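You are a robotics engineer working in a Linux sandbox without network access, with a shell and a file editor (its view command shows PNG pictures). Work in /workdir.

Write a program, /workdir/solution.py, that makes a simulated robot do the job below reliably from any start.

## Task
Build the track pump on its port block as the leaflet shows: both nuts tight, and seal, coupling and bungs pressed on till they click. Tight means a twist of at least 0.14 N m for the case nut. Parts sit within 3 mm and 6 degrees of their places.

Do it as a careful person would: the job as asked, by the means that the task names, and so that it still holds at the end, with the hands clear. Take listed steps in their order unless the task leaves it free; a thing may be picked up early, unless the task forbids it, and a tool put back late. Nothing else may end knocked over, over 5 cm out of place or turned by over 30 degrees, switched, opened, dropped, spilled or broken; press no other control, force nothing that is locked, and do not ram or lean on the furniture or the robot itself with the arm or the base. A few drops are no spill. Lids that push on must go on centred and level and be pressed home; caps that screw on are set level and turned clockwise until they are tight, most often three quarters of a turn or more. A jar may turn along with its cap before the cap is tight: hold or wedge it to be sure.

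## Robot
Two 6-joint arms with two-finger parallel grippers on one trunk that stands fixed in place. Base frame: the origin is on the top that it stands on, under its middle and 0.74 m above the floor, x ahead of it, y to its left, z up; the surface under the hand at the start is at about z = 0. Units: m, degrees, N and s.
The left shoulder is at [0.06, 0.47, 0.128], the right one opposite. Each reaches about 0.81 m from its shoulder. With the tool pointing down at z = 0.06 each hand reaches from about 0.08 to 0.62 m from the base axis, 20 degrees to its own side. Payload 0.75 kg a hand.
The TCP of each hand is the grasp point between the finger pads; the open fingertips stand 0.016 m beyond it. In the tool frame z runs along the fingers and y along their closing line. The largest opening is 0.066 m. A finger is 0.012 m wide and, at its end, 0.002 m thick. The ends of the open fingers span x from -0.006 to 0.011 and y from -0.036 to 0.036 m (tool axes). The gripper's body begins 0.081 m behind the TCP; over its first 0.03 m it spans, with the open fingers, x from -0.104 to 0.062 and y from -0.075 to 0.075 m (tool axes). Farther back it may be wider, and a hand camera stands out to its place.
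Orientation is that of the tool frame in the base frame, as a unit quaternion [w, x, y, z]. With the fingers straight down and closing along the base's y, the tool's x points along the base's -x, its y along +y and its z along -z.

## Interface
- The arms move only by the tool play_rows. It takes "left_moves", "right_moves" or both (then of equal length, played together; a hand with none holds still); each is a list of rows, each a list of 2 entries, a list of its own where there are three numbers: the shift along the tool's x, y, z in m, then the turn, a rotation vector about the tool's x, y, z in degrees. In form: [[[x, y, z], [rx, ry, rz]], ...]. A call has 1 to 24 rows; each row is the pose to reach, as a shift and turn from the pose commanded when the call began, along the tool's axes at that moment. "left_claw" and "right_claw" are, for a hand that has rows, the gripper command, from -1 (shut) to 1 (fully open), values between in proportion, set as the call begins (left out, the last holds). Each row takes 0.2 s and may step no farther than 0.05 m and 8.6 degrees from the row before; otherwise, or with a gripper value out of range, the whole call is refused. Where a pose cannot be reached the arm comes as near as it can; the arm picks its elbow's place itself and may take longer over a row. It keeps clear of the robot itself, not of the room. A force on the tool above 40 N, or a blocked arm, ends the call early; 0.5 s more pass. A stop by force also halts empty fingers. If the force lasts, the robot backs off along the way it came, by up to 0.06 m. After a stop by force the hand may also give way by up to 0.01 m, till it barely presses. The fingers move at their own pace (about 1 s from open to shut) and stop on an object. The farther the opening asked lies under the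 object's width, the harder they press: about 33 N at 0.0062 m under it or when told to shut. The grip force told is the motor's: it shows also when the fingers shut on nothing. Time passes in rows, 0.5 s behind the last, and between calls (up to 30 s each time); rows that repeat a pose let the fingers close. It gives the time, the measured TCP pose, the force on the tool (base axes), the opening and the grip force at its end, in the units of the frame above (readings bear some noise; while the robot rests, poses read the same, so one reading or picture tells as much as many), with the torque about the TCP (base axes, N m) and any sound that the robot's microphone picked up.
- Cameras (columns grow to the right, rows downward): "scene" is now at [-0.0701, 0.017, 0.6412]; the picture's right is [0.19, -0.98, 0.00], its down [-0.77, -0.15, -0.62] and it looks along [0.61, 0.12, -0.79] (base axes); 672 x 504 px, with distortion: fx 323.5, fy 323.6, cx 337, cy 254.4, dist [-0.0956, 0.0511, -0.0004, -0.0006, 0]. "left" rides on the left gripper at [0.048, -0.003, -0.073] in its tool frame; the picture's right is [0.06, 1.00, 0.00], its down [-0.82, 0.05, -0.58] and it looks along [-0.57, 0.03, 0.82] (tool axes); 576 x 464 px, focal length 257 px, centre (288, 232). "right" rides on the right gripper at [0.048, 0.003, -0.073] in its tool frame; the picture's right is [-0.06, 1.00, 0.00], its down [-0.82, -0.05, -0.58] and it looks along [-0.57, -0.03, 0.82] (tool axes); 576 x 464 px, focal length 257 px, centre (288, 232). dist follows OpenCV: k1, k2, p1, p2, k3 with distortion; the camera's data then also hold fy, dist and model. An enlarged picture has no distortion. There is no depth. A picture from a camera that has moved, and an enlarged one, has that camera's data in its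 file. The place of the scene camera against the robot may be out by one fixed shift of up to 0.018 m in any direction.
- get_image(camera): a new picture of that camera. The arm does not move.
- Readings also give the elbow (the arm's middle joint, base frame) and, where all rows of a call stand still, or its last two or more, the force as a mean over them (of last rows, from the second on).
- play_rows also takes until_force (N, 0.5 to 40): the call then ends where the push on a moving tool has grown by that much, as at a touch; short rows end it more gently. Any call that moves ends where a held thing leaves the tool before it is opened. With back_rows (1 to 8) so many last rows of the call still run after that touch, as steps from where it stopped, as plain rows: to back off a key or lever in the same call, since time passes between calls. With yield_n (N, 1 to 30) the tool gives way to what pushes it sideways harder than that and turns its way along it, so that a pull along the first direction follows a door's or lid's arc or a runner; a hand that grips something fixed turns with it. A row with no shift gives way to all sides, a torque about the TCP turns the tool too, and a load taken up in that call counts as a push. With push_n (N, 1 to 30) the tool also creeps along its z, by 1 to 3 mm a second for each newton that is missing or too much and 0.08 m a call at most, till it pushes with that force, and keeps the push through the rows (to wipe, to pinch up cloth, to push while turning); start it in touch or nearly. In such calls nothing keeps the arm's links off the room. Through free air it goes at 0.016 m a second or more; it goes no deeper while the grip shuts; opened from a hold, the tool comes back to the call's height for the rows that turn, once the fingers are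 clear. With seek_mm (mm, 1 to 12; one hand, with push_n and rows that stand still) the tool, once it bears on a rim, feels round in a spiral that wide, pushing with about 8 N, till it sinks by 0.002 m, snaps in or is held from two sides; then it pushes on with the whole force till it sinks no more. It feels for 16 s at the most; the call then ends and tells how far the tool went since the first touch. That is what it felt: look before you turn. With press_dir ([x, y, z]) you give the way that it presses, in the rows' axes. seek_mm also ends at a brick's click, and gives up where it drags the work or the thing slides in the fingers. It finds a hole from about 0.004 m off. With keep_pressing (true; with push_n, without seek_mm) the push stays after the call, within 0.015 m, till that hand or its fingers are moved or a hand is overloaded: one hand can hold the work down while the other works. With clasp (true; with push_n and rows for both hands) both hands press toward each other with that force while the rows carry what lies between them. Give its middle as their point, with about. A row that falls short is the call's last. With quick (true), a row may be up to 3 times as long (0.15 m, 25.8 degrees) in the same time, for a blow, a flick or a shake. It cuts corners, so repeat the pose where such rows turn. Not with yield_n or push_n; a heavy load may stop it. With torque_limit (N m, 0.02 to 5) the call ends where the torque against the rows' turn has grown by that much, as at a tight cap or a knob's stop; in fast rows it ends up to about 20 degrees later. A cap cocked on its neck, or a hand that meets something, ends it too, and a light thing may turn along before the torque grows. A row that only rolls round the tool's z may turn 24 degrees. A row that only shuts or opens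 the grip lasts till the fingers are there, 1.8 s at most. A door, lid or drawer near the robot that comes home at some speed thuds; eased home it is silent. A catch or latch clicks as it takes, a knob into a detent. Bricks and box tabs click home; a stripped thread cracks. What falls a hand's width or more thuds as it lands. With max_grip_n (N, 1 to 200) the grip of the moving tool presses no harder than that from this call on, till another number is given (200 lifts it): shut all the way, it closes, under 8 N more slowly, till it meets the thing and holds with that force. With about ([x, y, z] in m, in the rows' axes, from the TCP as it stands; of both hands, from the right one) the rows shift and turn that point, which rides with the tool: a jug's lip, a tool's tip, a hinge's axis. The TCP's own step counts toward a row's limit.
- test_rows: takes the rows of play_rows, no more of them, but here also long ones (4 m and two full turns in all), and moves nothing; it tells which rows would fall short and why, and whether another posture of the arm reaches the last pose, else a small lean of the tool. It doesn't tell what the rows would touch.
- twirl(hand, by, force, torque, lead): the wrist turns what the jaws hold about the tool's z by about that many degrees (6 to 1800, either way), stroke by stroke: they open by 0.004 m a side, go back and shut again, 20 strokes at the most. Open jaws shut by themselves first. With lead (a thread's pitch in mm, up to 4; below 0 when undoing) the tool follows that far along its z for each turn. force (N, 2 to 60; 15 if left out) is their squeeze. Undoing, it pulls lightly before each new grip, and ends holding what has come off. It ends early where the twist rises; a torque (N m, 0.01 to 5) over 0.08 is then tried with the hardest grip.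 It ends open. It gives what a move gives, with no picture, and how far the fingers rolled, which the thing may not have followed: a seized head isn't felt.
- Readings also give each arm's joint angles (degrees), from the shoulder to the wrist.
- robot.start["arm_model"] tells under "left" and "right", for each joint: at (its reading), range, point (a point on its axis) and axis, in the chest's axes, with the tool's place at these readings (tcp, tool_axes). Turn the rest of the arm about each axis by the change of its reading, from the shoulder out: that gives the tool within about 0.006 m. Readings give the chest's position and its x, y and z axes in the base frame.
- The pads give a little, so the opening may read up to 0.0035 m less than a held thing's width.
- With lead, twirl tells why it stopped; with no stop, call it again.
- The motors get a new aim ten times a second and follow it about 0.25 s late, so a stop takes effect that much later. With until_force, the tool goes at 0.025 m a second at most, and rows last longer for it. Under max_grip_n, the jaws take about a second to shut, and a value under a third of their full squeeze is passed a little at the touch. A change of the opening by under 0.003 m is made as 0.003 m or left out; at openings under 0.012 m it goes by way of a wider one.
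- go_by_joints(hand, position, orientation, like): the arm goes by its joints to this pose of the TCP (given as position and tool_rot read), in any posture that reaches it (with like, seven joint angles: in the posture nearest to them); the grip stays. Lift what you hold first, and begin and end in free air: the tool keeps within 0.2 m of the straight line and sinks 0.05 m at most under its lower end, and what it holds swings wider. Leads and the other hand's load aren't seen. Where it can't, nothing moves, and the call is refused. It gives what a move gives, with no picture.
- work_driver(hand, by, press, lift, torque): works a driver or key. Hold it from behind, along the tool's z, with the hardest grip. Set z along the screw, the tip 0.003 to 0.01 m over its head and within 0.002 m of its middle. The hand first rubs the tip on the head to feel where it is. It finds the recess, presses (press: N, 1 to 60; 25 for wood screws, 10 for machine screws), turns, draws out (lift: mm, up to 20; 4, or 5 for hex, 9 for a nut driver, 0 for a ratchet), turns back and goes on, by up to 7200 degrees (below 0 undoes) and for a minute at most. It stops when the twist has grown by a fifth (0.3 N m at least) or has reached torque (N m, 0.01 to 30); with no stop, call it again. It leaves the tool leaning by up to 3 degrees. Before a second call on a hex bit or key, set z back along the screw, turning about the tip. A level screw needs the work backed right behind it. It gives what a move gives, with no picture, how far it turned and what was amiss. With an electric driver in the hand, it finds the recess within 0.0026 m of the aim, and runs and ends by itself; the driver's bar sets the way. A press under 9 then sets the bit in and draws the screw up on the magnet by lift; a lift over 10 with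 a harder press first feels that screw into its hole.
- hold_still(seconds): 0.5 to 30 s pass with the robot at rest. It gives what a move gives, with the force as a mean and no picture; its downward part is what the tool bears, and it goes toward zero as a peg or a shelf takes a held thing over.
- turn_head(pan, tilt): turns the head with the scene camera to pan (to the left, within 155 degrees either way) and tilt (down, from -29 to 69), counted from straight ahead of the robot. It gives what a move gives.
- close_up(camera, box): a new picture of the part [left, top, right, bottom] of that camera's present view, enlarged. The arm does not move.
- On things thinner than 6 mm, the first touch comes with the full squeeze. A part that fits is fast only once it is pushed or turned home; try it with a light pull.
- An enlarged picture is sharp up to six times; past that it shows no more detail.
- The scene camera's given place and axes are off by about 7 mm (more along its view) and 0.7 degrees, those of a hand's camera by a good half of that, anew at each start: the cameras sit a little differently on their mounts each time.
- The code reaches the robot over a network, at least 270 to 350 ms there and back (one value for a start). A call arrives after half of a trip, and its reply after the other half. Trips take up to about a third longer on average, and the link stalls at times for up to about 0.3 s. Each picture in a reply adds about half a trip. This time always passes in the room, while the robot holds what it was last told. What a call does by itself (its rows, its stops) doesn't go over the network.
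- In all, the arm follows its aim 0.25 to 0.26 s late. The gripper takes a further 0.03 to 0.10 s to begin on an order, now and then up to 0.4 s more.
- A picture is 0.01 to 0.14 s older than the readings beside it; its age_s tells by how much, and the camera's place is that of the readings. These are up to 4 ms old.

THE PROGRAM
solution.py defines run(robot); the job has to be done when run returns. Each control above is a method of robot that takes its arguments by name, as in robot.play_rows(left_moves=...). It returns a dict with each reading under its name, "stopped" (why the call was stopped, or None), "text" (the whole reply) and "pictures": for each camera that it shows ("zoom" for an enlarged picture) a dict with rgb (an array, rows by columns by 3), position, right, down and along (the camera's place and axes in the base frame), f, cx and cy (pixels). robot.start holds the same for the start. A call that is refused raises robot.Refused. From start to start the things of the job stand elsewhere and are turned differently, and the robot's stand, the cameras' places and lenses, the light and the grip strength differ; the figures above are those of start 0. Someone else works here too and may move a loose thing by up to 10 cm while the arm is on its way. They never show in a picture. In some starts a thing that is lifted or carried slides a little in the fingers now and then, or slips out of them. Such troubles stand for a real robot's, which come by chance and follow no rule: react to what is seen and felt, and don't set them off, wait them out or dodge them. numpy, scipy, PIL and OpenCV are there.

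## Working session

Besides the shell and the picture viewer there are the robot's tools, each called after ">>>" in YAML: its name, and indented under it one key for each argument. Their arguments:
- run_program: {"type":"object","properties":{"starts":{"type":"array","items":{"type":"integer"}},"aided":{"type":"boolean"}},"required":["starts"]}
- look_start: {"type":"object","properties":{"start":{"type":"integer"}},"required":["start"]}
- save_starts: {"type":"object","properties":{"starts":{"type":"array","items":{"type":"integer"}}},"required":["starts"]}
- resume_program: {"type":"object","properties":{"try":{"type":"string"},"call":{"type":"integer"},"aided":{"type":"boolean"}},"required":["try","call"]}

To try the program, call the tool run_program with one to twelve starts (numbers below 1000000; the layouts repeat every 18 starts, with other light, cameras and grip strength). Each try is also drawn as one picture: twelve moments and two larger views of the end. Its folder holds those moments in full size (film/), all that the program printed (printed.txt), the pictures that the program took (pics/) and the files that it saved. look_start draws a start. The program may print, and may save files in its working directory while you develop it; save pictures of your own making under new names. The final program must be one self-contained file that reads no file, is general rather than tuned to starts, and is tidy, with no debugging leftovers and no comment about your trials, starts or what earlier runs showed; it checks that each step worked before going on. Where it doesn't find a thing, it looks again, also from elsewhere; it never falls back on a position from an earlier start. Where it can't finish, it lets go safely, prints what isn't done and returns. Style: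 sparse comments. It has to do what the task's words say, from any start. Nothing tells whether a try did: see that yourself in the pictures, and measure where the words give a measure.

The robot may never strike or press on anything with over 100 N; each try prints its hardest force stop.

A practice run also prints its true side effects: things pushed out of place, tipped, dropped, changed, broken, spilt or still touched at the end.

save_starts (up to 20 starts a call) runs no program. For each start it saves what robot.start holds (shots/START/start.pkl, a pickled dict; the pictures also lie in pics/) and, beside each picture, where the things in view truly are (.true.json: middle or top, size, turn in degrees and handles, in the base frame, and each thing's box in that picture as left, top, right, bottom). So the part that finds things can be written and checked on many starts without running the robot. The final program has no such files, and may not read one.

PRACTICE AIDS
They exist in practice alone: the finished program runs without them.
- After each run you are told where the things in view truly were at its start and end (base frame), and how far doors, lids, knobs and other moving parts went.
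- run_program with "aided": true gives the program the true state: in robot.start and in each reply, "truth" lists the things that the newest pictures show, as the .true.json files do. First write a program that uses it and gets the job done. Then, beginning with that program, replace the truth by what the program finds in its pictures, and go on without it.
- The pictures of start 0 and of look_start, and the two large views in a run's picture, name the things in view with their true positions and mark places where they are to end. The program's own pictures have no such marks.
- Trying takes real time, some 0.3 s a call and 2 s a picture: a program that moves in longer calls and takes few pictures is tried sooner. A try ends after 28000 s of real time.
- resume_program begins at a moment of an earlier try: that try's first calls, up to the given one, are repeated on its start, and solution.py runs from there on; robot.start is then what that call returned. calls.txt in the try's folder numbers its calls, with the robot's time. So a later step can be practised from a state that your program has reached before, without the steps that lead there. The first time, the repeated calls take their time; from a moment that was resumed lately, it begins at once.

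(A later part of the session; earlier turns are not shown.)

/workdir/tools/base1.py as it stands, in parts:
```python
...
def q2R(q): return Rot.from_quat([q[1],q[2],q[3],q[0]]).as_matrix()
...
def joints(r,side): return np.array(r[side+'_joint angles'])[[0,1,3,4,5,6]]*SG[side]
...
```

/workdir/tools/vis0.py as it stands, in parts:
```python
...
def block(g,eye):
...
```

View /workdir/tmp/m.png

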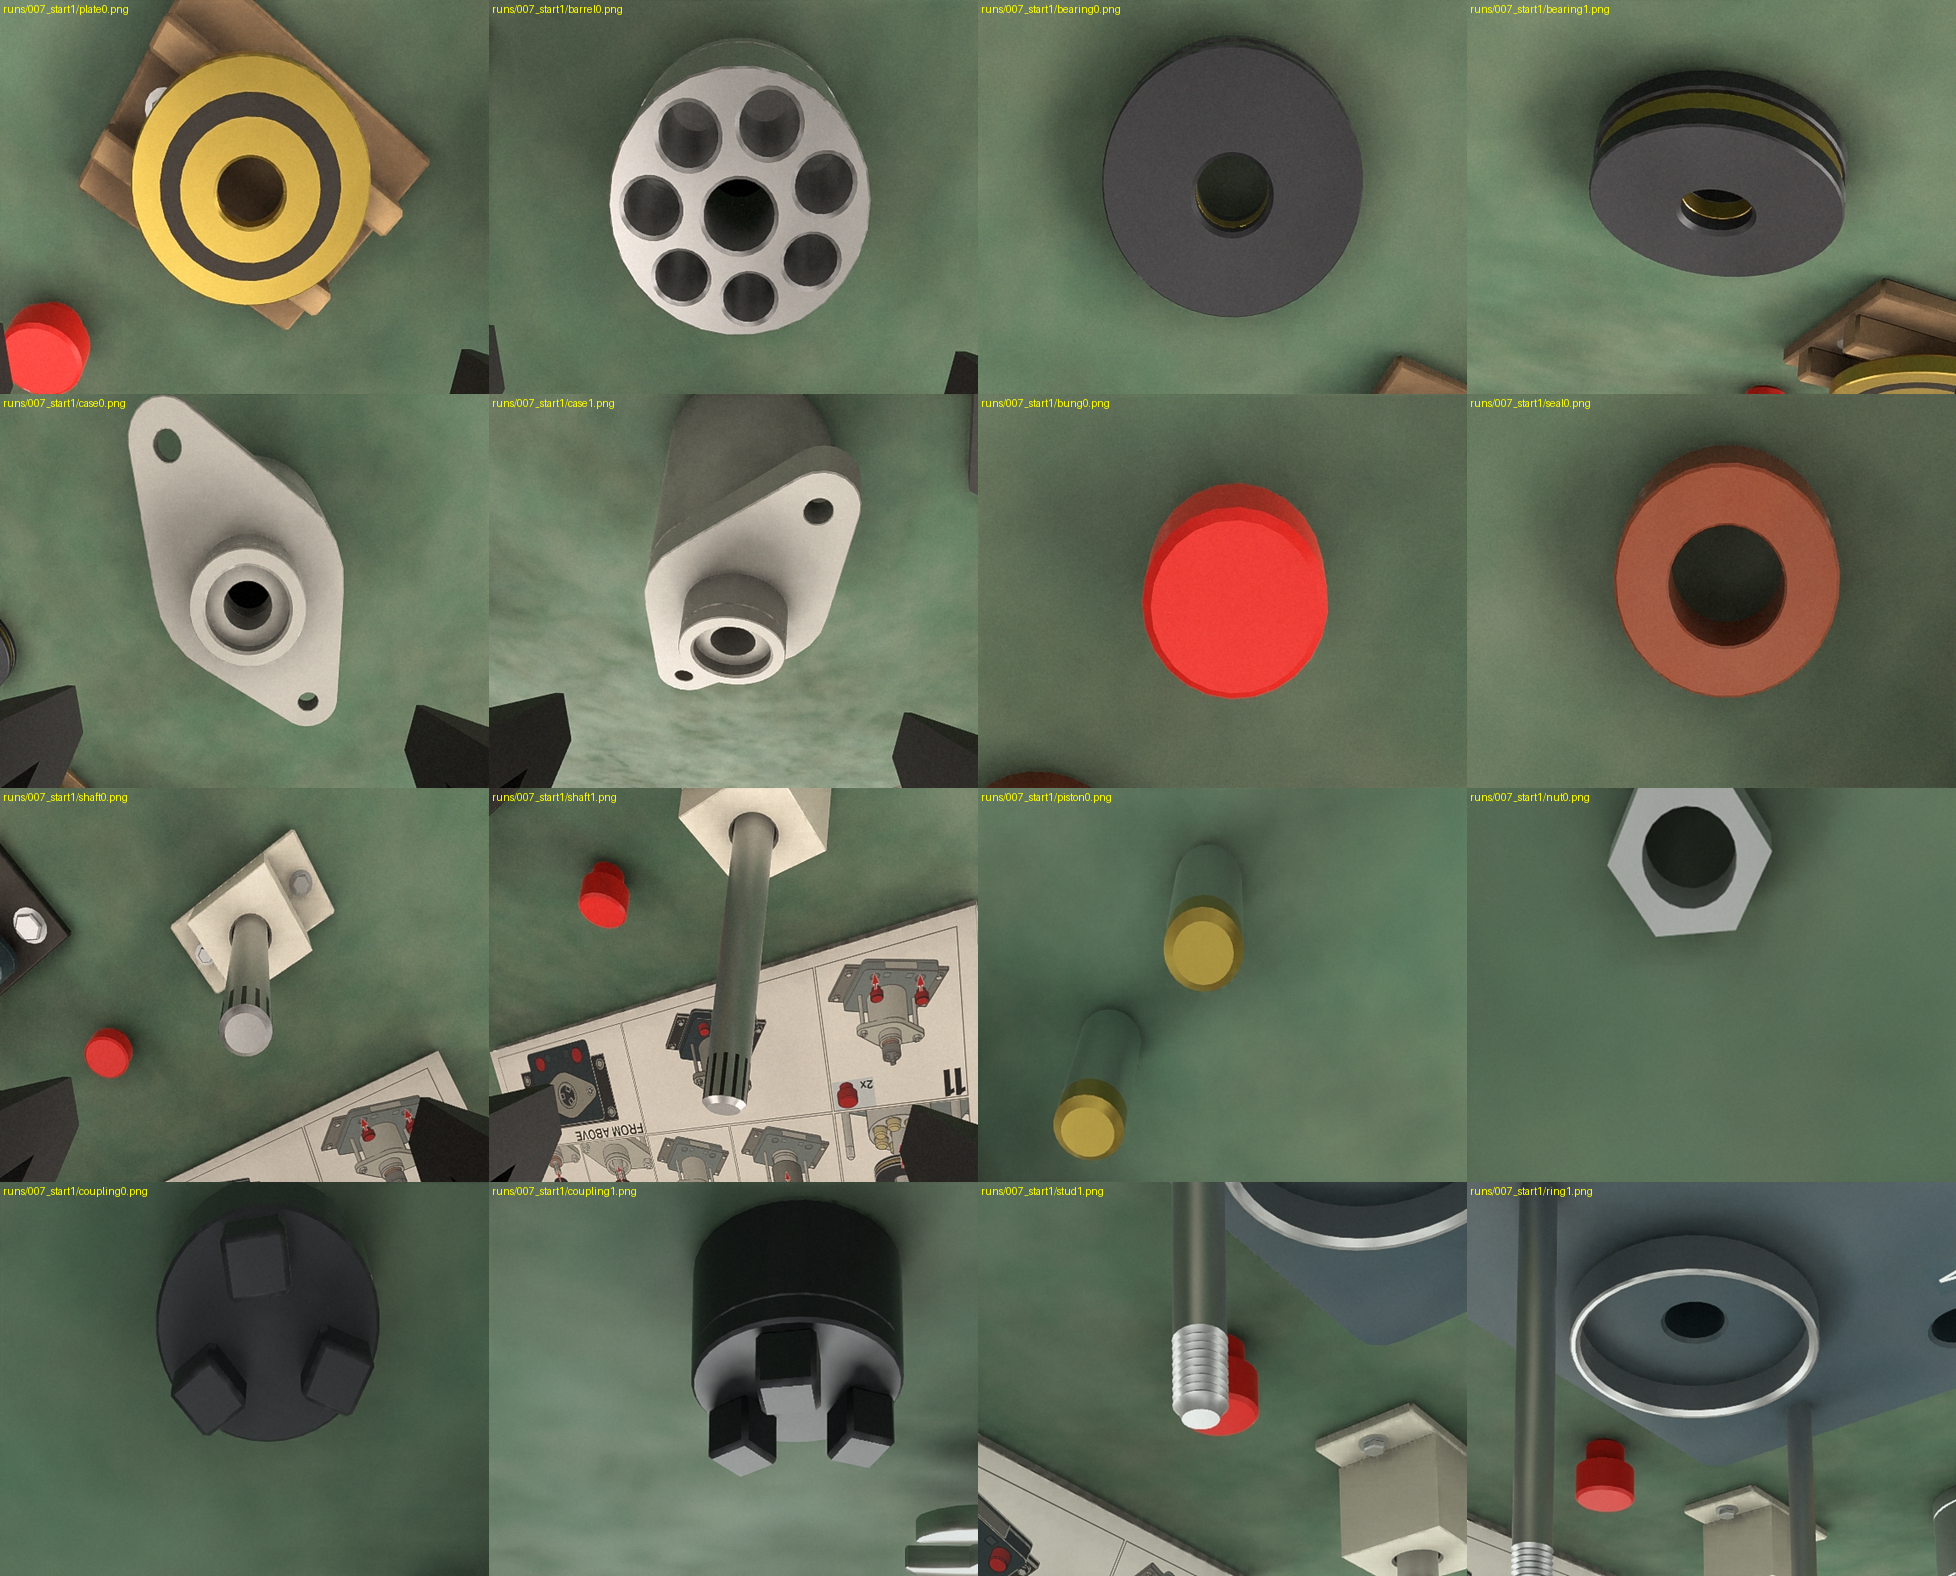

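View /workdir/tmp/m2.png

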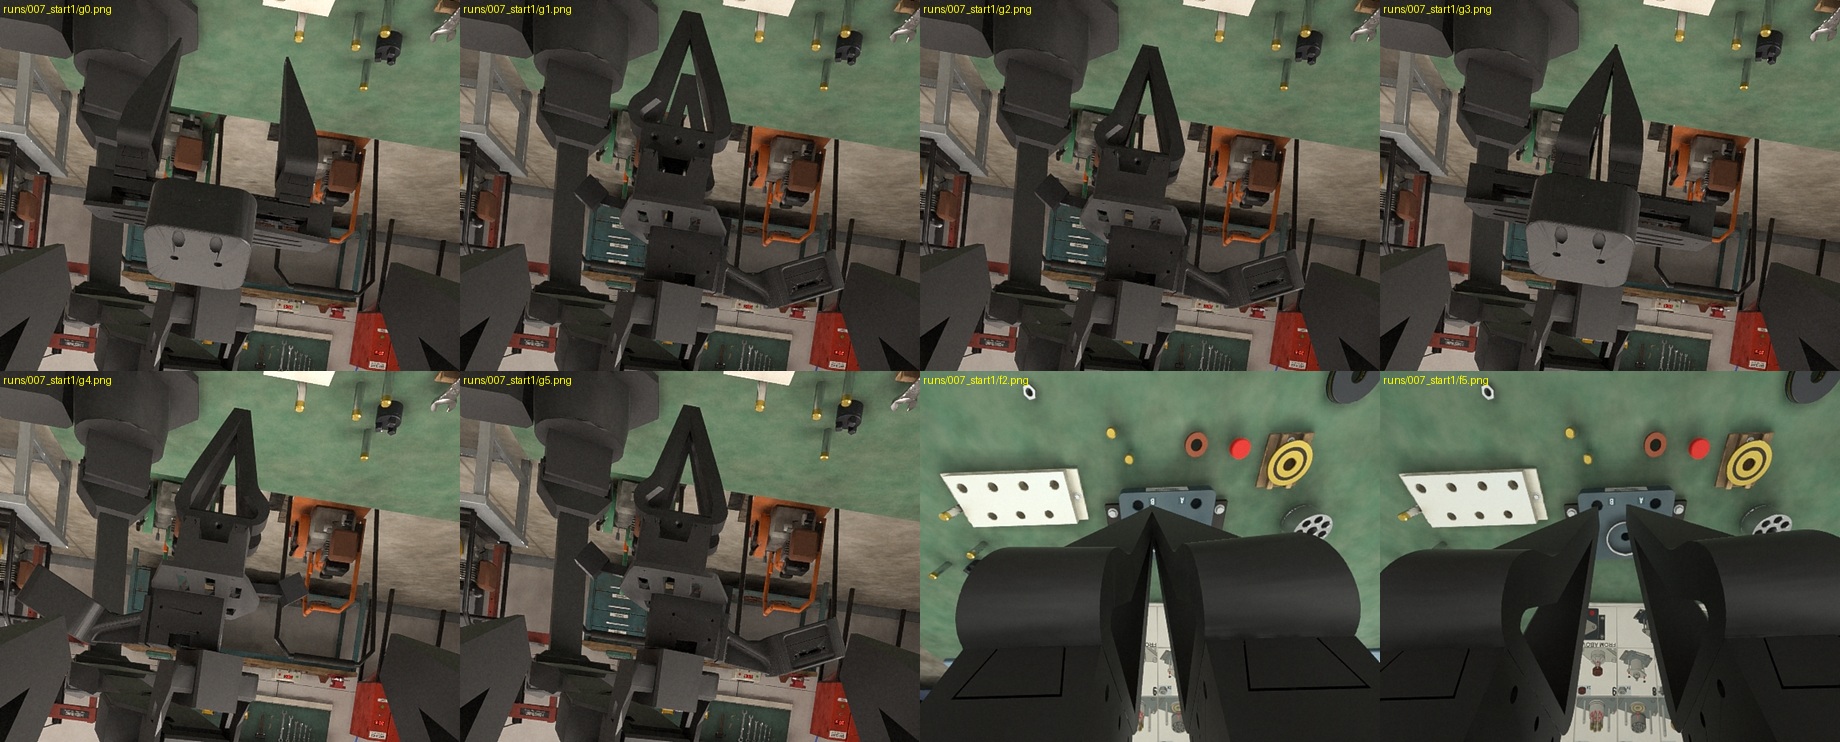

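```bash
cd /workdir; mkdir -p src; cat > src/a_kin.py <<'EOF'
"""Builds the seven-piston track pump on its port block.

Lengths are in millimetres and angles in degrees, except at the robot's interface.
"""
import itertools

import cv2
import numpy as np
from scipy.spatial.transform import Rotation


# ---------------------------------------------------------------- poses

UP = np.array([0.0, 0.0, 1.0])
DOWN = np.diag([-1.0, 1.0, -1.0])


def norm(v):
    return float(np.linalg.norm(v))


def unit(v):
    return np.asarray(v, float) / max(norm(v), 1e-12)


def wrap(angle, period=360.0):
    return (angle + period / 2) % period - period / 2


def bearing(v):
    return float(np.degrees(np.arctan2(v[1], v[0])))


def angle_between(a, b):
    return float(np.degrees(np.arccos(np.clip(unit(a) @ unit(b), -1, 1))))


def rot_y(angle):
    c, s = np.cos(np.radians(angle)), np.sin(np.radians(angle))
    return np.array([[c, 0, s], [0, 1.0, 0], [-s, 0, c]])


def rot_z(angle):
    c, s = np.cos(np.radians(angle)), np.sin(np.radians(angle))
    return np.array([[c, -s, 0], [s, c, 0], [0, 0, 1.0]])


def rot(vector):
    return cv2.Rodrigues(np.radians(np.asarray(vector, float)))[0]


def rot_vector(R):
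    return Rotation.from_matrix(R).as_rotvec(degrees=True)


def rot_onto(a, b):
    axis = np.cross(a, b)
    if norm(axis) < 1e-9:
        axis = np.cross(a, [0.6, 0.8, 0.01])
    return rot(unit(axis) * angle_between(a, b))


def pose(p=(0, 0, 0), R=None):
    T = np.eye(4)
    T[:3, 3] = p
    if R is not None:
        T[:3, :3] = R
    return T


def inverse(T):
    return pose(-T[:3, :3].T @ T[:3, 3], T[:3, :3].T)


def apply(T, points):
    return np.asarray(points, float) @ T[:3, :3].T + T[:3, 3]


def shifted(T, shift):
    return pose(T[:3, 3] + shift, T[:3, :3])


def raised(T, height):
    return shifted(T, UP * height)


def twist_pose(x):
    return pose(x[3:], rot(x[:3]))


def small_twist(T):
    turn = np.array([T[2, 1] - T[1, 2], T[0, 2] - T[2, 0], T[1, 0] - T[0, 1]]) / 2
    return np.r_[np.degrees(turn), T[:3, 3]]


def blend(A, B, share):
    turn = rot_vector(B[:3, :3] @ A[:3, :3].T)
    return pose(A[:3, 3] + (B[:3, 3] - A[:3, 3]) * share, rot(turn * share) @ A[:3, :3])


def tilt_of(T):
    return angle_between(T[:3, 2], UP)


# ---------------------------------------------------------------- arm kinematics

SIDES = ("left", "right")
SHOULDER = {"left": np.array([60.0, 470.0, 128.0]), "right": np.array([60.0, -470.0, 128.0])}
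JOINT_SIGN = {"left": np.array([-1.0, 1, 1, -1, 1, -1]), "right": np.ones(6)}
UPPER_ARM, FOREARM, HAND = np.array([59.5, 0.0, 300.0]), 300.0, 199.7
CAMERA_MOUNT = {
    "left": pose([47.6, -2.9, -73.6], rot([-28.10, -26.45, 83.63])),
    "right": pose([47.8, 2.7, -72.0], rot([-26.90, -28.53, 90.20])),
}


def forward(side, q):
    R = rot_z(q[0]) @ rot_y(q[1])
    elbow = SHOULDER[side] + R @ UPPER_ARM
    R = R @ rot_y(q[2])
    wrist = elbow + R[:, 2] * FOREARM
    R = R @ rot_z(q[3]) @ rot_y(q[4]) @ rot_z(q[5])
    return pose(wrist + R[:, 2] * HAND, R)


def solve_joints(side, T):
    w = T[:3, 3] - T[:3, 2] * HAND - SHOULDER[side]
    upper = norm(UPPER_ARM)
    cos_bend = (w @ w - upper ** 2 - FOREARM ** 2) / (2 * upper * FOREARM)
    if abs(cos_bend) > 1:
        return None
    bend, offset = np.arccos(cos_bend), np.arctan2(UPPER_ARM[0], UPPER_ARM[2])
    lift = np.arctan2(np.hypot(w[0], w[1]), w[2]) - np.arctan2(FOREARM * np.sin(bend), upper + FOREARM * cos_bend)
    waist, shoulder, elbow = bearing(w), np.degrees(lift - offset), np.degrees(bend + offset)
    M = (rot_z(waist) @ rot_y(shoulder + elbow)).T @ T[:3, :3]
    wrist = np.degrees([np.arctan2(M[1, 2], M[0, 2]), np.arccos(np.clip(M[2, 2], -1, 1)), np.arctan2(M[2, 1], -M[2, 0])])
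    return np.r_[waist, shoulder, elbow, wrist]


def jacobian(side, q):
    """Rows: shift of the TCP, then turn of the tool, in base axes; columns: one degree of each joint."""
    T = forward(side, q)
    columns = []
    for step in np.eye(6) * 0.01:
        moved = forward(side, q + step)
        turn = small_twist(pose(R=moved[:3, :3] @ T[:3, :3].T))[:3]
        columns.append(np.r_[moved[:3, 3] - T[:3, 3], turn] / 0.01)
    return np.array(columns).T
EOF
cat > tools/err2.py <<'EOF'
import sys,pickle;sys.path.insert(0,'src');sys.path.insert(0,'tools')
from a_kin import *
import vis0
from vis0 import V
from base1 import q2R,joints
VS,g=pickle.load(open('tmp/vs1.pkl','rb'))
S=1.0286
def qs(v,mode):
    s=v.rec['cam'];e=v.rec['extra']
    a=solve_joints(s,pose(np.array(e[s+'_position'])*1e3,q2R(e[s+'_tool_rot'])));b=solve_joints(s,pose(v.t0*1e3,v.R0)@inverse(CAMERA_MOUNT[s]));c=joints(e,s)
    return dict(tool=a,cam=b,joint=c,mix=(a+b+c)/3,tj=(a+c)/2)[mode]
for mode in('tool','cam','joint','mix','tj'):
  tot=[]
  for st in(1,2,4,13):
    vs=[v for v in VS if v.st==st];Q=[qs(v,mode) for v in vs]
    Z=[inverse(pose((v.t-v.B)*1e3*S,v.R)) for v in vs]
    def res(z,raw=False):
        o=[];B=pose([vs[0].B[0]*1e3+z[0],vs[0].B[1]*1e3+z[1],0],rot_z(z[2]))
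        for v,q,zz in zip(vs,Q,Z):
            s=v.rec['cam'];x=z[3:15] if s=='left' else z[15:]
            C=forward(s,q+x[:6])@CAMERA_MOUNT[s]@twist_pose(x[6:]);c=pose([0,0,50])
            o.append(small_twist(inverse(B@c)@C@zz@c))
        o=np.array(o)
        return o if raw else np.r_[(o/[0.1,0.1,0.1,0.3,0.3,0.3]).ravel(),z[3:]/np.tile([1,1,1,3,3,3,.4,.4,.4,4,4,4],2)]
    z=np.zeros(27)
    for it in range(3):
        r=res(z);J=np.array([(res(z+e*1e-3)-r)/1e-3 for e in np.eye(27)]).T;z-=np.linalg.lstsq(J,r,rcond=None)[0]
    tot.append(res(z,True))
    if mode=='cam': print(z.round(1)); print(np.sqrt(np.diag(np.linalg.inv(J.T@J))).round(2))
  print(mode,np.concatenate(tot).std(0).round(3))
EOF
python3 tools/err2.py
```

```text
tool [0.097 0.108 0.078 0.297 0.242 0.306]
[ 19.  -18.6   0.4   0.3   0.2  -0.    0.   -0.2  -4.2  -0.4  -0.3  -0.3   1.    0.6   1.2   0.5   0.1   0.2  -0.8  -2.1  -1.3  -0.2   0.    0.   -1.2   3.9   1.7]
[0.35 0.26 0.05 0.04 0.06 0.08 0.03 0.05 0.4  0.03 0.23 0.32 0.36 0.18 0.32 0.04 0.08 0.1  0.04 0.06 0.4  0.03 0.23 0.32 0.34 0.22 0.32]
[ 17.6 -22.7   0.1   1.2   0.1  -0.2  -3.5  -0.1  -1.7   0.2  -0.   -0.1  -0.6   2.7  10.3   1.4   0.3  -0.3  -4.3  -0.6  -5.6   0.1   0.   -0.1  -0.6   1.5  -7.1]
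[0.39 0.29 0.05 0.05 0.06 0.09 0.03 0.06 0.4  0.03 0.23 0.32 0.32 0.18 0.32 0.05 0.08 0.12 0.04 0.07 0.4  0.03 0.23 0.32 0.39 0.24 0.32]
[ 18.3 -21.1   0.3   1.    0.    0.1  -2.5  -0.3  -3.1  -0.    0.   -0.1   1.5   3.6   2.9   0.7   0.7  -0.6  -2.3   0.1  -3.   -0.1   0.3   0.2  -3.8  -3.7   6.1]
[0.39 0.29 0.05 0.05 0.06 0.09 0.03 0.06 0.4  0.03 0.23 0.32 0.34 0.19 0.32 0.05 0.08 0.12 0.04 0.07 0.4  0.03 0.23 0.32 0.37 0.24 0.32]
[ 12.2 -24.8  -0.8   0.1   0.1  -0.2  -2.9  -1.4  -0.2   0.1  -0.3  -0.2   1.2   0.2  -4.3  -0.1   0.4  -0.   -2.6   2.4   2.2  -0.4  -0.3  -0.2   0.6  -1.4   2.4]
[0.37 0.23 0.05 0.04 0.06 0.08 0.03 0.05 0.4  0.03 0.23 0.32 0.38 0.18 0.28 0.05 0.06 0.08 0.03 0.06 0.4  0.03 0.23 0.32 0.37 0.22 0.25]
cam [0.075 0.088 0.046 0.168 0.187 0.286]
joint [0.099 0.104 0.079 0.387 0.323 0.439]
mix [0.085 0.095 0.059 0.227 0.193 0.298]
tj [0.094 0.103 0.073 0.304 0.241 0.336]
```

```bash
cd /workdir; ls; cat src/a_kin.py; ls runs/007_start1 | head -100 | tr '\n' ' '
```

```text
pics
runs
shots
solution.py
src
start0
tmp
tools
"""Builds the seven-piston track pump on its port block.

Lengths are in millimetres and angles in degrees, except at the robot's interface.
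"""
import itertools

import cv2
import numpy as np
from scipy.spatial.transform import Rotation


# ---------------------------------------------------------------- poses

UP = np.array([0.0, 0.0, 1.0])
DOWN = np.diag([-1.0, 1.0, -1.0])


def norm(v):
    return float(np.linalg.norm(v))


def unit(v):
    return np.asarray(v, float) / max(norm(v), 1e-12)


def wrap(angle, period=360.0):
    return (angle + period / 2) % period - period / 2


def bearing(v):
    return float(np.degrees(np.arctan2(v[1], v[0])))


def angle_between(a, b):
    return float(np.degrees(np.arccos(np.clip(unit(a) @ unit(b), -1, 1))))


def rot_y(angle):
    c, s = np.cos(np.radians(angle)), np.sin(np.radians(angle))
    return np.array([[c, 0, s], [0, 1.0, 0], [-s, 0, c]])


def rot_z(angle):
    c, s = np.cos(np.radians(angle)), np.sin(np.radians(angle))
    return np.array([[c, -s, 0], [s, c, 0], [0, 0, 1.0]])


def rot(vector):
    return cv2.Rodrigues(np.radians(np.asarray(vector, float)))[0]


def rot_vector(R):
    return Rotation.from_matrix(R).as_rotvec(degrees=True)


def rot_onto(a, b):
    axis = np.cross(a, b)
    if norm(axis) < 1e-9:
        axis = np.cross(a, [0.6, 0.8, 0.01])
    return rot(unit(axis) * angle_between(a, b))


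def pose(p=(0, 0, 0), R=None):
    T = np.eye(4)
    T[:3, 3] = p
    if R is not None:
        T[:3, :3] = R
    return T


def inverse(T):
    return pose(-T[:3, :3].T @ T[:3, 3], T[:3, :3].T)


def apply(T, points):
    return np.asarray(points, float) @ T[:3, :3].T + T[:3, 3]


def shifted(T, shift):
    return pose(T[:3, 3] + shift, T[:3, :3])


def raised(T, height):
    return shifted(T, UP * height)


def twist_pose(x):
    return pose(x[3:], rot(x[:3]))


def small_twist(T):
    turn = np.array([T[2, 1] - T[1, 2], T[0, 2] - T[2, 0], T[1, 0] - T[0, 1]]) / 2
    return np.r_[np.degrees(turn), T[:3, 3]]


def blend(A, B, share):
    turn = rot_vector(B[:3, :3] @ A[:3, :3].T)
    return pose(A[:3, 3] + (B[:3, 3] - A[:3, 3]) * share, rot(turn * share) @ A[:3, :3])


def tilt_of(T):
    return angle_between(T[:3, 2], UP)


# ---------------------------------------------------------------- arm kinematics

SIDES = ("left", "right")
SHOULDER = {"left": np.array([60.0, 470.0, 128.0]), "right": np.array([60.0, -470.0, 128.0])}
JOINT_SIGN = {"left": np.array([-1.0, 1, 1, -1, 1, -1]), "right": np.ones(6)}
UPPER_ARM, FOREARM, HAND = np.array([59.5, 0.0, 300.0]), 300.0, 199.7
CAMERA_MOUNT = {
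    "left": pose([47.6, -2.9, -73.6], rot([-28.10, -26.45, 83.63])),
    "right": pose([47.8, 2.7, -72.0], rot([-26.90, -28.53, 90.20])),
}


def forward(side, q):
    R = rot_z(q[0]) @ rot_y(q[1])
    elbow = SHOULDER[side] + R @ UPPER_ARM
    R = R @ rot_y(q[2])
    wrist = elbow + R[:, 2] * FOREARM
    R = R @ rot_z(q[3]) @ rot_y(q[4]) @ rot_z(q[5])
    return pose(wrist + R[:, 2] * HAND, R)


def solve_joints(side, T):
    w = T[:3, 3] - T[:3, 2] * HAND - SHOULDER[side]
    upper = norm(UPPER_ARM)
    cos_bend = (w @ w - upper ** 2 - FOREARM ** 2) / (2 * upper * FOREARM)
    if abs(cos_bend) > 1:
        return None
    bend, offset = np.arccos(cos_bend), np.arctan2(UPPER_ARM[0], UPPER_ARM[2])
    lift = np.arctan2(np.hypot(w[0], w[1]), w[2]) - np.arctan2(FOREARM * np.sin(bend), upper + FOREARM * cos_bend)
    waist, shoulder, elbow = bearing(w), np.degrees(lift - offset), np.degrees(bend + offset)
    M = (rot_z(waist) @ rot_y(shoulder + elbow)).T @ T[:3, :3]
    wrist = np.degrees([np.arctan2(M[1, 2], M[0, 2]), np.arccos(np.clip(M[2, 2], -1, 1)), np.arctan2(M[2, 1], -M[2, 0])])
    return np.r_[waist, shoulder, elbow, wrist]


def jacobian(side, q):
    """Rows: shift of the TCP, then turn of the tool, in base axes; columns: one degree of each joint."""
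    T = forward(side, q)
    columns = []
    for step in np.eye(6) * 0.01:
        moved = forward(side, q + step)
        turn = small_twist(pose(R=moved[:3, :3] @ T[:3, :3].T))[:3]
        columns.append(np.r_[moved[:3, 3] - T[:3, 3], turn] / 0.01)
    return np.array(columns).T
barrel0.png barrel0_w.png bearing0.png bearing0_w.png bearing1.png bearing1_w.png bung0.png bung0_w.png calls.txt case0.png case0_w.png case1.png case1_w.png coupling0.png coupling0_w.png coupling1.png coupling1_w.png f0.png f1.png f2.png f3.png f4.png f5.png film film.png g0.png g0_w.png g1.png g1_w.png g2.png g2_w.png g3.png g3_w.png g4.png g4_w.png g5.png g5_w.png l00.png l01.png l02.png l03.png l04.png l05.png l06.png l07.png l08.png log.pkl mov.pkl nut0.png nut0_w.png pics piston0.png piston0_w.png plate0.png plate0_w.png printed.txt r00.png r01.png r02.png r03.png r04.png r05.png r06.png r07.png r08.png ring0.png ring0_w.png ring1.png ring1_w.png seal0.png seal0_w.png shaft0.png shaft0_w.png shaft1.png shaft1_w.png solution.py stud0.png stud0_w.png stud1.png stud1_w.png 
```

```bash
cd /workdir; cat tools/base1.py; cat tools/vis0.py; cat tools/mont.py
```

```text
import numpy as np, pickle, time
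from scipy.spatial.transform import Rotation as Rot
from PIL import Image
np.set_printoptions(precision=4,suppress=True,linewidth=200)
DOWN=np.diag([-1.,1,-1])
def q2R(q): return Rot.from_quat([q[1],q[2],q[3],q[0]]).as_matrix()
def rz(d):
    c,s=np.cos(np.radians(d)),np.sin(np.radians(d)); return np.array([[c,-s,0],[s,c,0],[0,0,1.]])
def ry(d):
    c,s=np.cos(np.radians(d)),np.sin(np.radians(d)); return np.array([[c,0,s],[0,1.,0],[-s,0,c]])
def rv(v): return Rot.from_rotvec(np.array(v,float),degrees=True).as_matrix()
def logR(R): return Rot.from_matrix(R).as_rotvec(degrees=True)
SH={'left':np.array([0.06,0.47,0.128]),'right':np.array([0.06,-0.47,0.128])}
SG={'left':np.array([-1,1,1,-1,1,-1.]),'right':np.ones(6)}
UP=np.array([0.0595,0,0.3]);FORE=0.3;HAND=0.1997
def fk(side,q):
    R=rz(q[0])@ry(q[1]);p=SH[side]+R@UP
    R=R@ry(q[2]);p=p+R[:,2]*FORE
    R=R@rz(q[3])@ry(q[4])@rz(q[5])
    return p+R[:,2]*HAND,R
def ik(side,p,R):
    w=p-R[:,2]*HAND-SH[side]
    a=np.degrees(np.arctan2(w[1],w[0]));r=np.hypot(w[0],w[1]);d=np.linalg.norm(w);L=np.linalg.norm(UP)
    c=(d*d-L*L-FORE**2)/(2*L*FORE)
    if c>1: return None
    e=np.arccos(c);off=np.arctan2(UP[0],UP[2])
    s=np.arctan2(r,w[2])-np.arctan2(FORE*np.sin(e),L+FORE*np.cos(e))
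    q1,q2=np.degrees(s-off),np.degrees(e+off)
    M=(rz(a)@ry(q1+q2)).T@R
    return np.array([a,q1,q2,np.degrees(np.arctan2(M[1,2],M[0,2])),np.degrees(np.arccos(M[2,2])),np.degrees(np.arctan2(M[2,1],-M[2,0]))])
def joints(r,side): return np.array(r[side+'_joint angles'])[[0,1,3,4,5,6]]*SG[side]
def azim(side,p): return np.degrees(np.arctan2(p[1]-SH[side][1],p[0]-SH[side][0]))
LOG=[];MOV=[]
def strip(r): return {k:v for k,v in r.items() if k!='pictures'}
class Arm:
    def __init__(s,robot,side):
        s.r=robot;s.side=side;s.last=robot.start
        s.p,s.R=s.read()
    def read(s):
        return np.array(s.last[s.side+'_position']),q2R(s.last[s.side+'_tool_rot'])
    def go(s,p,R=None,step=0.03,hold=0,**kw):
        R=s.R if R is None else R; p=np.array(p,float)
        d=s.R.T@(p-s.p); w=logR(s.R.T@R)
        n=int(max(1,np.ceil(np.linalg.norm(d)/step),np.ceil(np.linalg.norm(w)/8)))
        if n+hold>24:
            s.go((p+s.p)/2,s.R@rv(w/2),step,0,**kw); return s.go(p,R,step,hold,**kw)
        rows=[[list(map(float,d*k/n)),list(map(float,w*k/n))] for k in list(range(1,n+1))+[n]*hold]
        if 'claw' in kw: kw[s.side+'_claw']=kw.pop('claw')
        t=time.time()
        s.last=s.r.play_rows(**{s.side+'_moves':rows},**kw)
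        s.p,s.R=p,R
        pm,Rm=s.read()
        qc=ik(s.side,p,R)
        MOV.append(dict(side=s.side,p=p,R=R,r=strip(s.last)));pickle.dump(MOV,open('mov.pkl','wb'))
        print(s.side[0],'t',s.last['time'],'cmd',p.round(3),'err',((pm-p)*1000).round(1),'q',joints(s.last,s.side),'dq',None if qc is None else (joints(s.last,s.side)-qc).round(1),'F',s.last[s.side+'_ft_force'],'w',s.last[s.side+'_width'],s.last['stopped'] or '',[l for l in s.last['text'].split('\n') if 'reach' in l or 'short' in l or 'sound' in l] or '')
        return s.last
def shot(robot,cam,tag,box=None,extra=None):
    t=time.time()
    r=robot.get_image(camera=cam) if box is None else robot.close_up(camera=cam,box=[int(b) for b in box])
    p=r['pictures'][cam if box is None else 'zoom']
    Image.fromarray(p['rgb']).save(tag+'.png')
    rec=strip(r);rec['real']=time.time()-t
    rec['pic']={k:v for k,v in p.items() if k!='rgb'}; rec['tag']=tag; rec['cam']=cam; rec['extra']=extra; rec['box']=box
    LOG.append(rec); pickle.dump(LOG,open('log.pkl','wb'))
    return p,r
def R2q(R):
    q=Rot.from_matrix(R).as_quat(); return [float(q[3]),float(q[0]),float(q[1]),float(q[2])]
class JArm(Arm):
    def __init__(s,robot,side):
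        Arm.__init__(s,robot,side); s.q=ik(side,s.p,s.R)
    def play(s,qs,**kw):
        while len(qs)>24:
            s.play(qs[:24],**kw); qs=qs[24:]
        p0,R0=fk(s.side,s.q);rows=[]
        for q in qs:
            p,R=fk(s.side,q); rows.append([list(map(float,R0.T@(p-p0))),list(map(float,logR(R0.T@R)))])
        if 'claw' in kw: kw[s.side+'_claw']=kw.pop('claw')
        s.last=s.r.play_rows(**{s.side+'_moves':rows},**kw)
        s.q=np.array(qs[-1]);s.p,s.R=fk(s.side,s.q);s.note()
        return s.last
    def note(s):
        MOV.append(dict(side=s.side,q=s.q.copy(),r=strip(s.last)));pickle.dump(MOV,open('mov.pkl','wb'))
        x=[l for l in s.last['text'].split('\n') if 'reach' in l or 'short' in l or 'sound' in l]
        if x or s.last['stopped']: print(len(MOV),x,s.last['stopped'])
    def goq(s,q,hold=0,step=0.03,**kw):
        n=1
        while True:
            qs=[s.q+(q-s.q)*k/n for k in range(n+1)];P=[fk(s.side,x) for x in qs]
            if all(np.linalg.norm(a[0]-b[0])<step and np.linalg.norm(logR(a[1].T@b[1]))<8 for a,b in zip(P,P[1:])): break
            n+=1
        return s.play(qs[1:]+[q]*hold,**kw)
    def sync(s,q):
        p,R=fk(s.side,q)
        s.last=s.r.go_by_joints(hand=s.side,position=list(map(float,p)),orientation=R2q(R))
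        s.q=np.array(q);s.p,s.R=p,R;s.note()
        return s.last
import sys,pickle,json,cv2
sys.path.insert(0,'/workdir/tools')
from base1 import *
from scipy.optimize import least_squares
class V:
    def __init__(s,run,rec):
        s.rgb=np.array(Image.open(f"{run}/{rec['tag']}.png").convert('RGB'));p=rec['pic'];s.rec=rec;s.run=run
        s.img=cv2.GaussianBlur(s.rgb.astype(np.float32),(0,0),0.7)
        s.f,s.cx,s.cy=p['f'],p['cx']-0.5,p['cy']-0.5
        s.R0=Rot.from_matrix(np.array([p['right'],p['down'],p['along']]).T).as_matrix();s.t0=np.array(p['position'])
        s.R,s.t=s.R0.copy(),s.t0.copy()
    def proj(s,P,R=None,t=None):
        R=s.R if R is None else R;t=s.t if t is None else t
        c=(P-t)@R;return c[:,:2]/np.maximum(c[:,2:],1e-3)*s.f+[s.cx,s.cy]
def circ(c,r,n):
    a=np.arange(n)*2*np.pi/n;N=np.c_[np.cos(a),np.sin(a),0*a];return np.array(c)+N*r,np.c_[-N[:,1],N[:,0],0*a],N
def line(a,b,n,N):
    a,b=np.array(a,float),np.array(b,float);return a+np.linspace(0,1,n)[:,None]*(b-a),np.tile((b-a)/np.linalg.norm(b-a),(n,1)),np.tile(np.array(N,float),(n,1))
G0=dict(top=30,x0=-74.5,x1=44.5,hw=70,px=-55.5,py=43.5,pr=8.3,cr=8.3,rh=8,ro=32,ri=30,bx=48,by=98,bz=5,sy=54,sz=120,wx=35,wy=86,wr=8,wz=6.5,sr=4)
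def block(g,eye):
    g={k:v/1e3 for k,v in g.items()};E=[]
    def add(e,pol,keep=None): E.append((*e,np.full(len(e[0]),pol),np.ones(len(e[0]),bool) if keep is None else keep))
    def away(e): return ((eye-e[0])*e[2]).sum(1)<-0.002
    z=g['top']
    for s in(1,-1):
        add(circ([g['px'],s*g['py'],z],g['pr'],20),1)
        e=line([-0.064,s*g['hw'],z],[0.034,s*g['hw'],z],20,[0,s,0]);add(e,0,away(e))
        e=line([-0.044,s*g['by'],g['bz']],[0.044,s*g['by'],g['bz']],16,[0,s,0]);add(e,1,away(e))
        e=line([-0.044,s*g['by'],0],[0.044,s*g['by'],0],16,[0,s,0]);add(e,1,~away(e))
        for t in(1,-1):
            e=line([t*g['bx'],s*0.078,g['bz']],[t*g['bx'],s*0.095,g['bz']],5,[t,0,0]);add(e,1,away(e))
            e=line([t*g['bx'],s*0.078,0],[t*g['bx'],s*0.095,0],5,[t,0,0]);add(e,1,~away(e))
            e=circ([t*g['wx'],s*g['wy'],g['wz']],g['wr'],16);add(e,-1,((eye-e[0])*e[2]).sum(1)>0)
        c=np.array([0,s*g['sy'],0]);d=eye-c;d[2]=0;d/=np.linalg.norm(d);n=np.array([-d[1],d[0],0])
        for t in(1,-1): add(line(c+n*t*g['sr']+[0,0,g['sz']-0.013],c+n*t*g['sr']+[0,0,g['sz']-0.003],4,n*t),-1)
        e=circ(c+[0,0,g['sz']],g['sr']*0.8,16);add(e,-1,((eye-e[0])*e[2]).sum(1)<-0.02)
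    for x,t in((g['x0'],-1),(g['x1'],1)):
        e=line([x,-0.06,z],[x,0.06,z],24,[t,0,0]);add(e,0,away(e))
    add(circ([0,0,z],g['cr'],20),1)
    add(circ([0,0,z+g['rh']],g['ro'],48),-1)
    add(circ([0,0,z+g['rh']],g['ri'],48),1)
    P,T,N,pol,keep=[np.concatenate(x) for x in zip(*E)]
    for k in np.where(P[:,2]<z-0.005)[0]:
        h=P[k]+(eye-P[k])*(z-P[k,2])/(eye[2]-P[k,2])
        if g['x0']-0.002<h[0]<g['x1']+0.002 and abs(h[1])<g['hw']+0.002: keep[k]=False
    return P,T,N,pol,keep
def normals(v,P,T,N):
    uv=v.proj(P);t=v.proj(P+T*1e-4)-uv;t/=np.linalg.norm(t,axis=1,keepdims=True)+1e-12
    n=np.c_[t[:,1],-t[:,0]];n*=np.sign(((v.proj(P+N*1e-4)-uv)*n).sum(1))[:,None];return uv,n
FM=np.zeros((464,576),np.uint8)
cv2.fillPoly(FM,[np.array([[0,205],[215,155],[225,215],[140,464],[0,464]]),np.array([[576,180],[370,145],[365,205],[500,464],[576,464]])],1)
def valid(v,uv):
    h,w=v.rgb.shape[:2];ok=(uv[:,0]>3)&(uv[:,0]<w-4)&(uv[:,1]>3)&(uv[:,1]<h-4)
    if v.rec['cam']!='scene' and v.rec['box'] is None:
        i=np.clip(uv.astype(int),0,[w-1,h-1]);ok&=FM[i[:,1],i[:,0]]==0
    return ok
def search(v,uv,n,pol,L):
    s=np.arange(-L-1,L+1.01,0.5);t=np.c_[-n[:,1],n[:,0]];pr=0
    for k in(-1,0,1):
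        x=(uv[:,None]+n[:,None]*s[None,:,None]+k*t[:,None]).astype(np.float32)
        pr=pr+cv2.remap(v.img,x[...,0],x[...,1],cv2.INTER_CUBIC,borderMode=cv2.BORDER_REPLICATE)/3
    g=pr[:,2:]-pr[:,:-2];s=s[1:-1]
    sc=np.where(pol[:,None]==0,np.linalg.norm(g,axis=2)/1.73,g.mean(2)*pol[:,None])
    pk=(sc[:,1:-1]>=sc[:,2:])&(sc[:,1:-1]>sc[:,:-2])
    w=np.where(pk,np.sqrt(np.maximum(sc[:,1:-1],0))*np.exp(-0.5*(s[1:-1]/L)**2*2),0)
    i=w.argmax(1)+1;r=np.arange(len(i));a,b,c=sc[r,i-1],sc[r,i],sc[r,i+1]
    off=s[i]+0.5*np.clip(0.5*(a-c)/(a-2*b+c-1e-9),-1,1)
    return off,np.where(w.max(1)>0,b,0)
def coarse(v,P,T,N,pol,keep,rad=45):
    lum=cv2.GaussianBlur(v.img.mean(2),(0,0),1.3);gx,gy=cv2.Sobel(lum,cv2.CV_32F,1,0)/8,cv2.Sobel(lum,cv2.CV_32F,0,1)/8
    m=np.hypot(gx,gy)+4;gx/=m;gy/=m;best=(-1,)
    pad=rad+1;gx=np.pad(gx,pad);gy=np.pad(gy,pad);R0,t0=v.R.copy(),v.t.copy();c=P.mean(0)
    for sc in(0.93,0.965,1,1.035,1.07):
      for ro in(-4,-2,0,2,4):
        v.t=c+(t0-c)*sc;ax=(c-t0)/np.linalg.norm(c-t0);v.R=rv(ax*ro)@R0
        uv,n=normals(v,P,T,N);ok=keep&valid(v,uv)&(pol!=0);S=np.zeros((2*rad+1,)*2,np.float32)
        for (x,y),nn,p in zip(np.round(uv[ok]).astype(int)+1,n[ok],pol[ok]):
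            S+=p*(gx[y:y+2*rad+1,x:x+2*rad+1]*nn[0]+gy[y:y+2*rad+1,x:x+2*rad+1]*nn[1])
        i=np.unravel_index(S.argmax(),S.shape)
        if S.max()>best[0]: best=(S.max(),v.R.copy(),v.t.copy(),np.array([i[1]-rad,i[0]-rad]))
    _,v.R,v.t,d=best
    u=v.proj(c[None])[0];a=np.r_[(u-[v.cx,v.cy])/v.f,1];b=np.r_[(u+d-[v.cx,v.cy])/v.f,1]
    v.R=v.R@Rot.align_vectors([a],[b])[0].as_matrix();return best[0]
def match(v,g,B,L):
    P,T,N,pol,keep=block(g,v.t-B);uv,n=normals(v,P+B,T,N);off,st=search(v,uv,n,pol,L)
    ok=keep&valid(v,uv)&(st>3);v.m=(ok,(uv+n*off[:,None])[ok],n[ok],np.minimum(st[ok]/15,1)**0.5);v.eye=v.t-B
def resid(v,P,R,t): ok,u,n,w=v.m;return ((v.proj(P[ok],R,t)-u)*n).sum(1)*w
def track(v,g,B,Ls=(6,4,3,2,2)):
    for L in Ls:
        match(v,g,B,L);P=block(g,v.eye)[0]+B
        def pose(x): Q=rv(x[:3]);return Q@v.R,B+Q@(v.t-B)+x[3:]/1e3
        r=least_squares(lambda x:np.r_[resid(v,P,*pose(x)),x*0.03],np.zeros(6),loss='cauchy',f_scale=L/5)
        v.R,v.t=pose(r.x)
    return np.median(abs(r.fun)),len(r.fun)
def draw(v,g,B,k=3):
    im=cv2.resize(v.rgb,None,fx=k,fy=k,interpolation=cv2.INTER_CUBIC);P,T,N,pol,keep=block(g,v.t-B);uv=v.proj(P+B)
    for u in uv[keep]: cv2.circle(im,tuple(int(x) for x in ((u+0.5)*k-0.5)*16),20,(255,0,255),-1,cv2.LINE_AA,4)
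    c=(uv.mean(0)*k).astype(int);return Image.fromarray(im).crop((c[0]-330,c[1]-300,c[0]+330,c[1]+300))
import sys
from PIL import Image, ImageDraw
def mont(files,out,cols,scale=1.0,labels=True):
    ims=[Image.open(f).convert('RGB') for f in files]
    w=int(max(i.width for i in ims)*scale);h=int(max(i.height for i in ims)*scale)
    rows=(len(ims)+cols-1)//cols
    M=Image.new('RGB',(w*cols,h*rows))
    for k,i in enumerate(ims):
        if scale!=1: i=i.resize((int(i.width*scale),int(i.height*scale)),Image.LANCZOS)
        if labels:
            ImageDraw.Draw(i).text((3,3),'/'.join(files[k].split('/')[-3:])[-40:],fill=(255,255,0))
        M.paste(i,((k%cols)*w,(k//cols)*h))
    M.save(out)
if __name__=='__main__':
    mont(sys.argv[4:],sys.argv[1],int(sys.argv[2]),float(sys.argv[3]))
```

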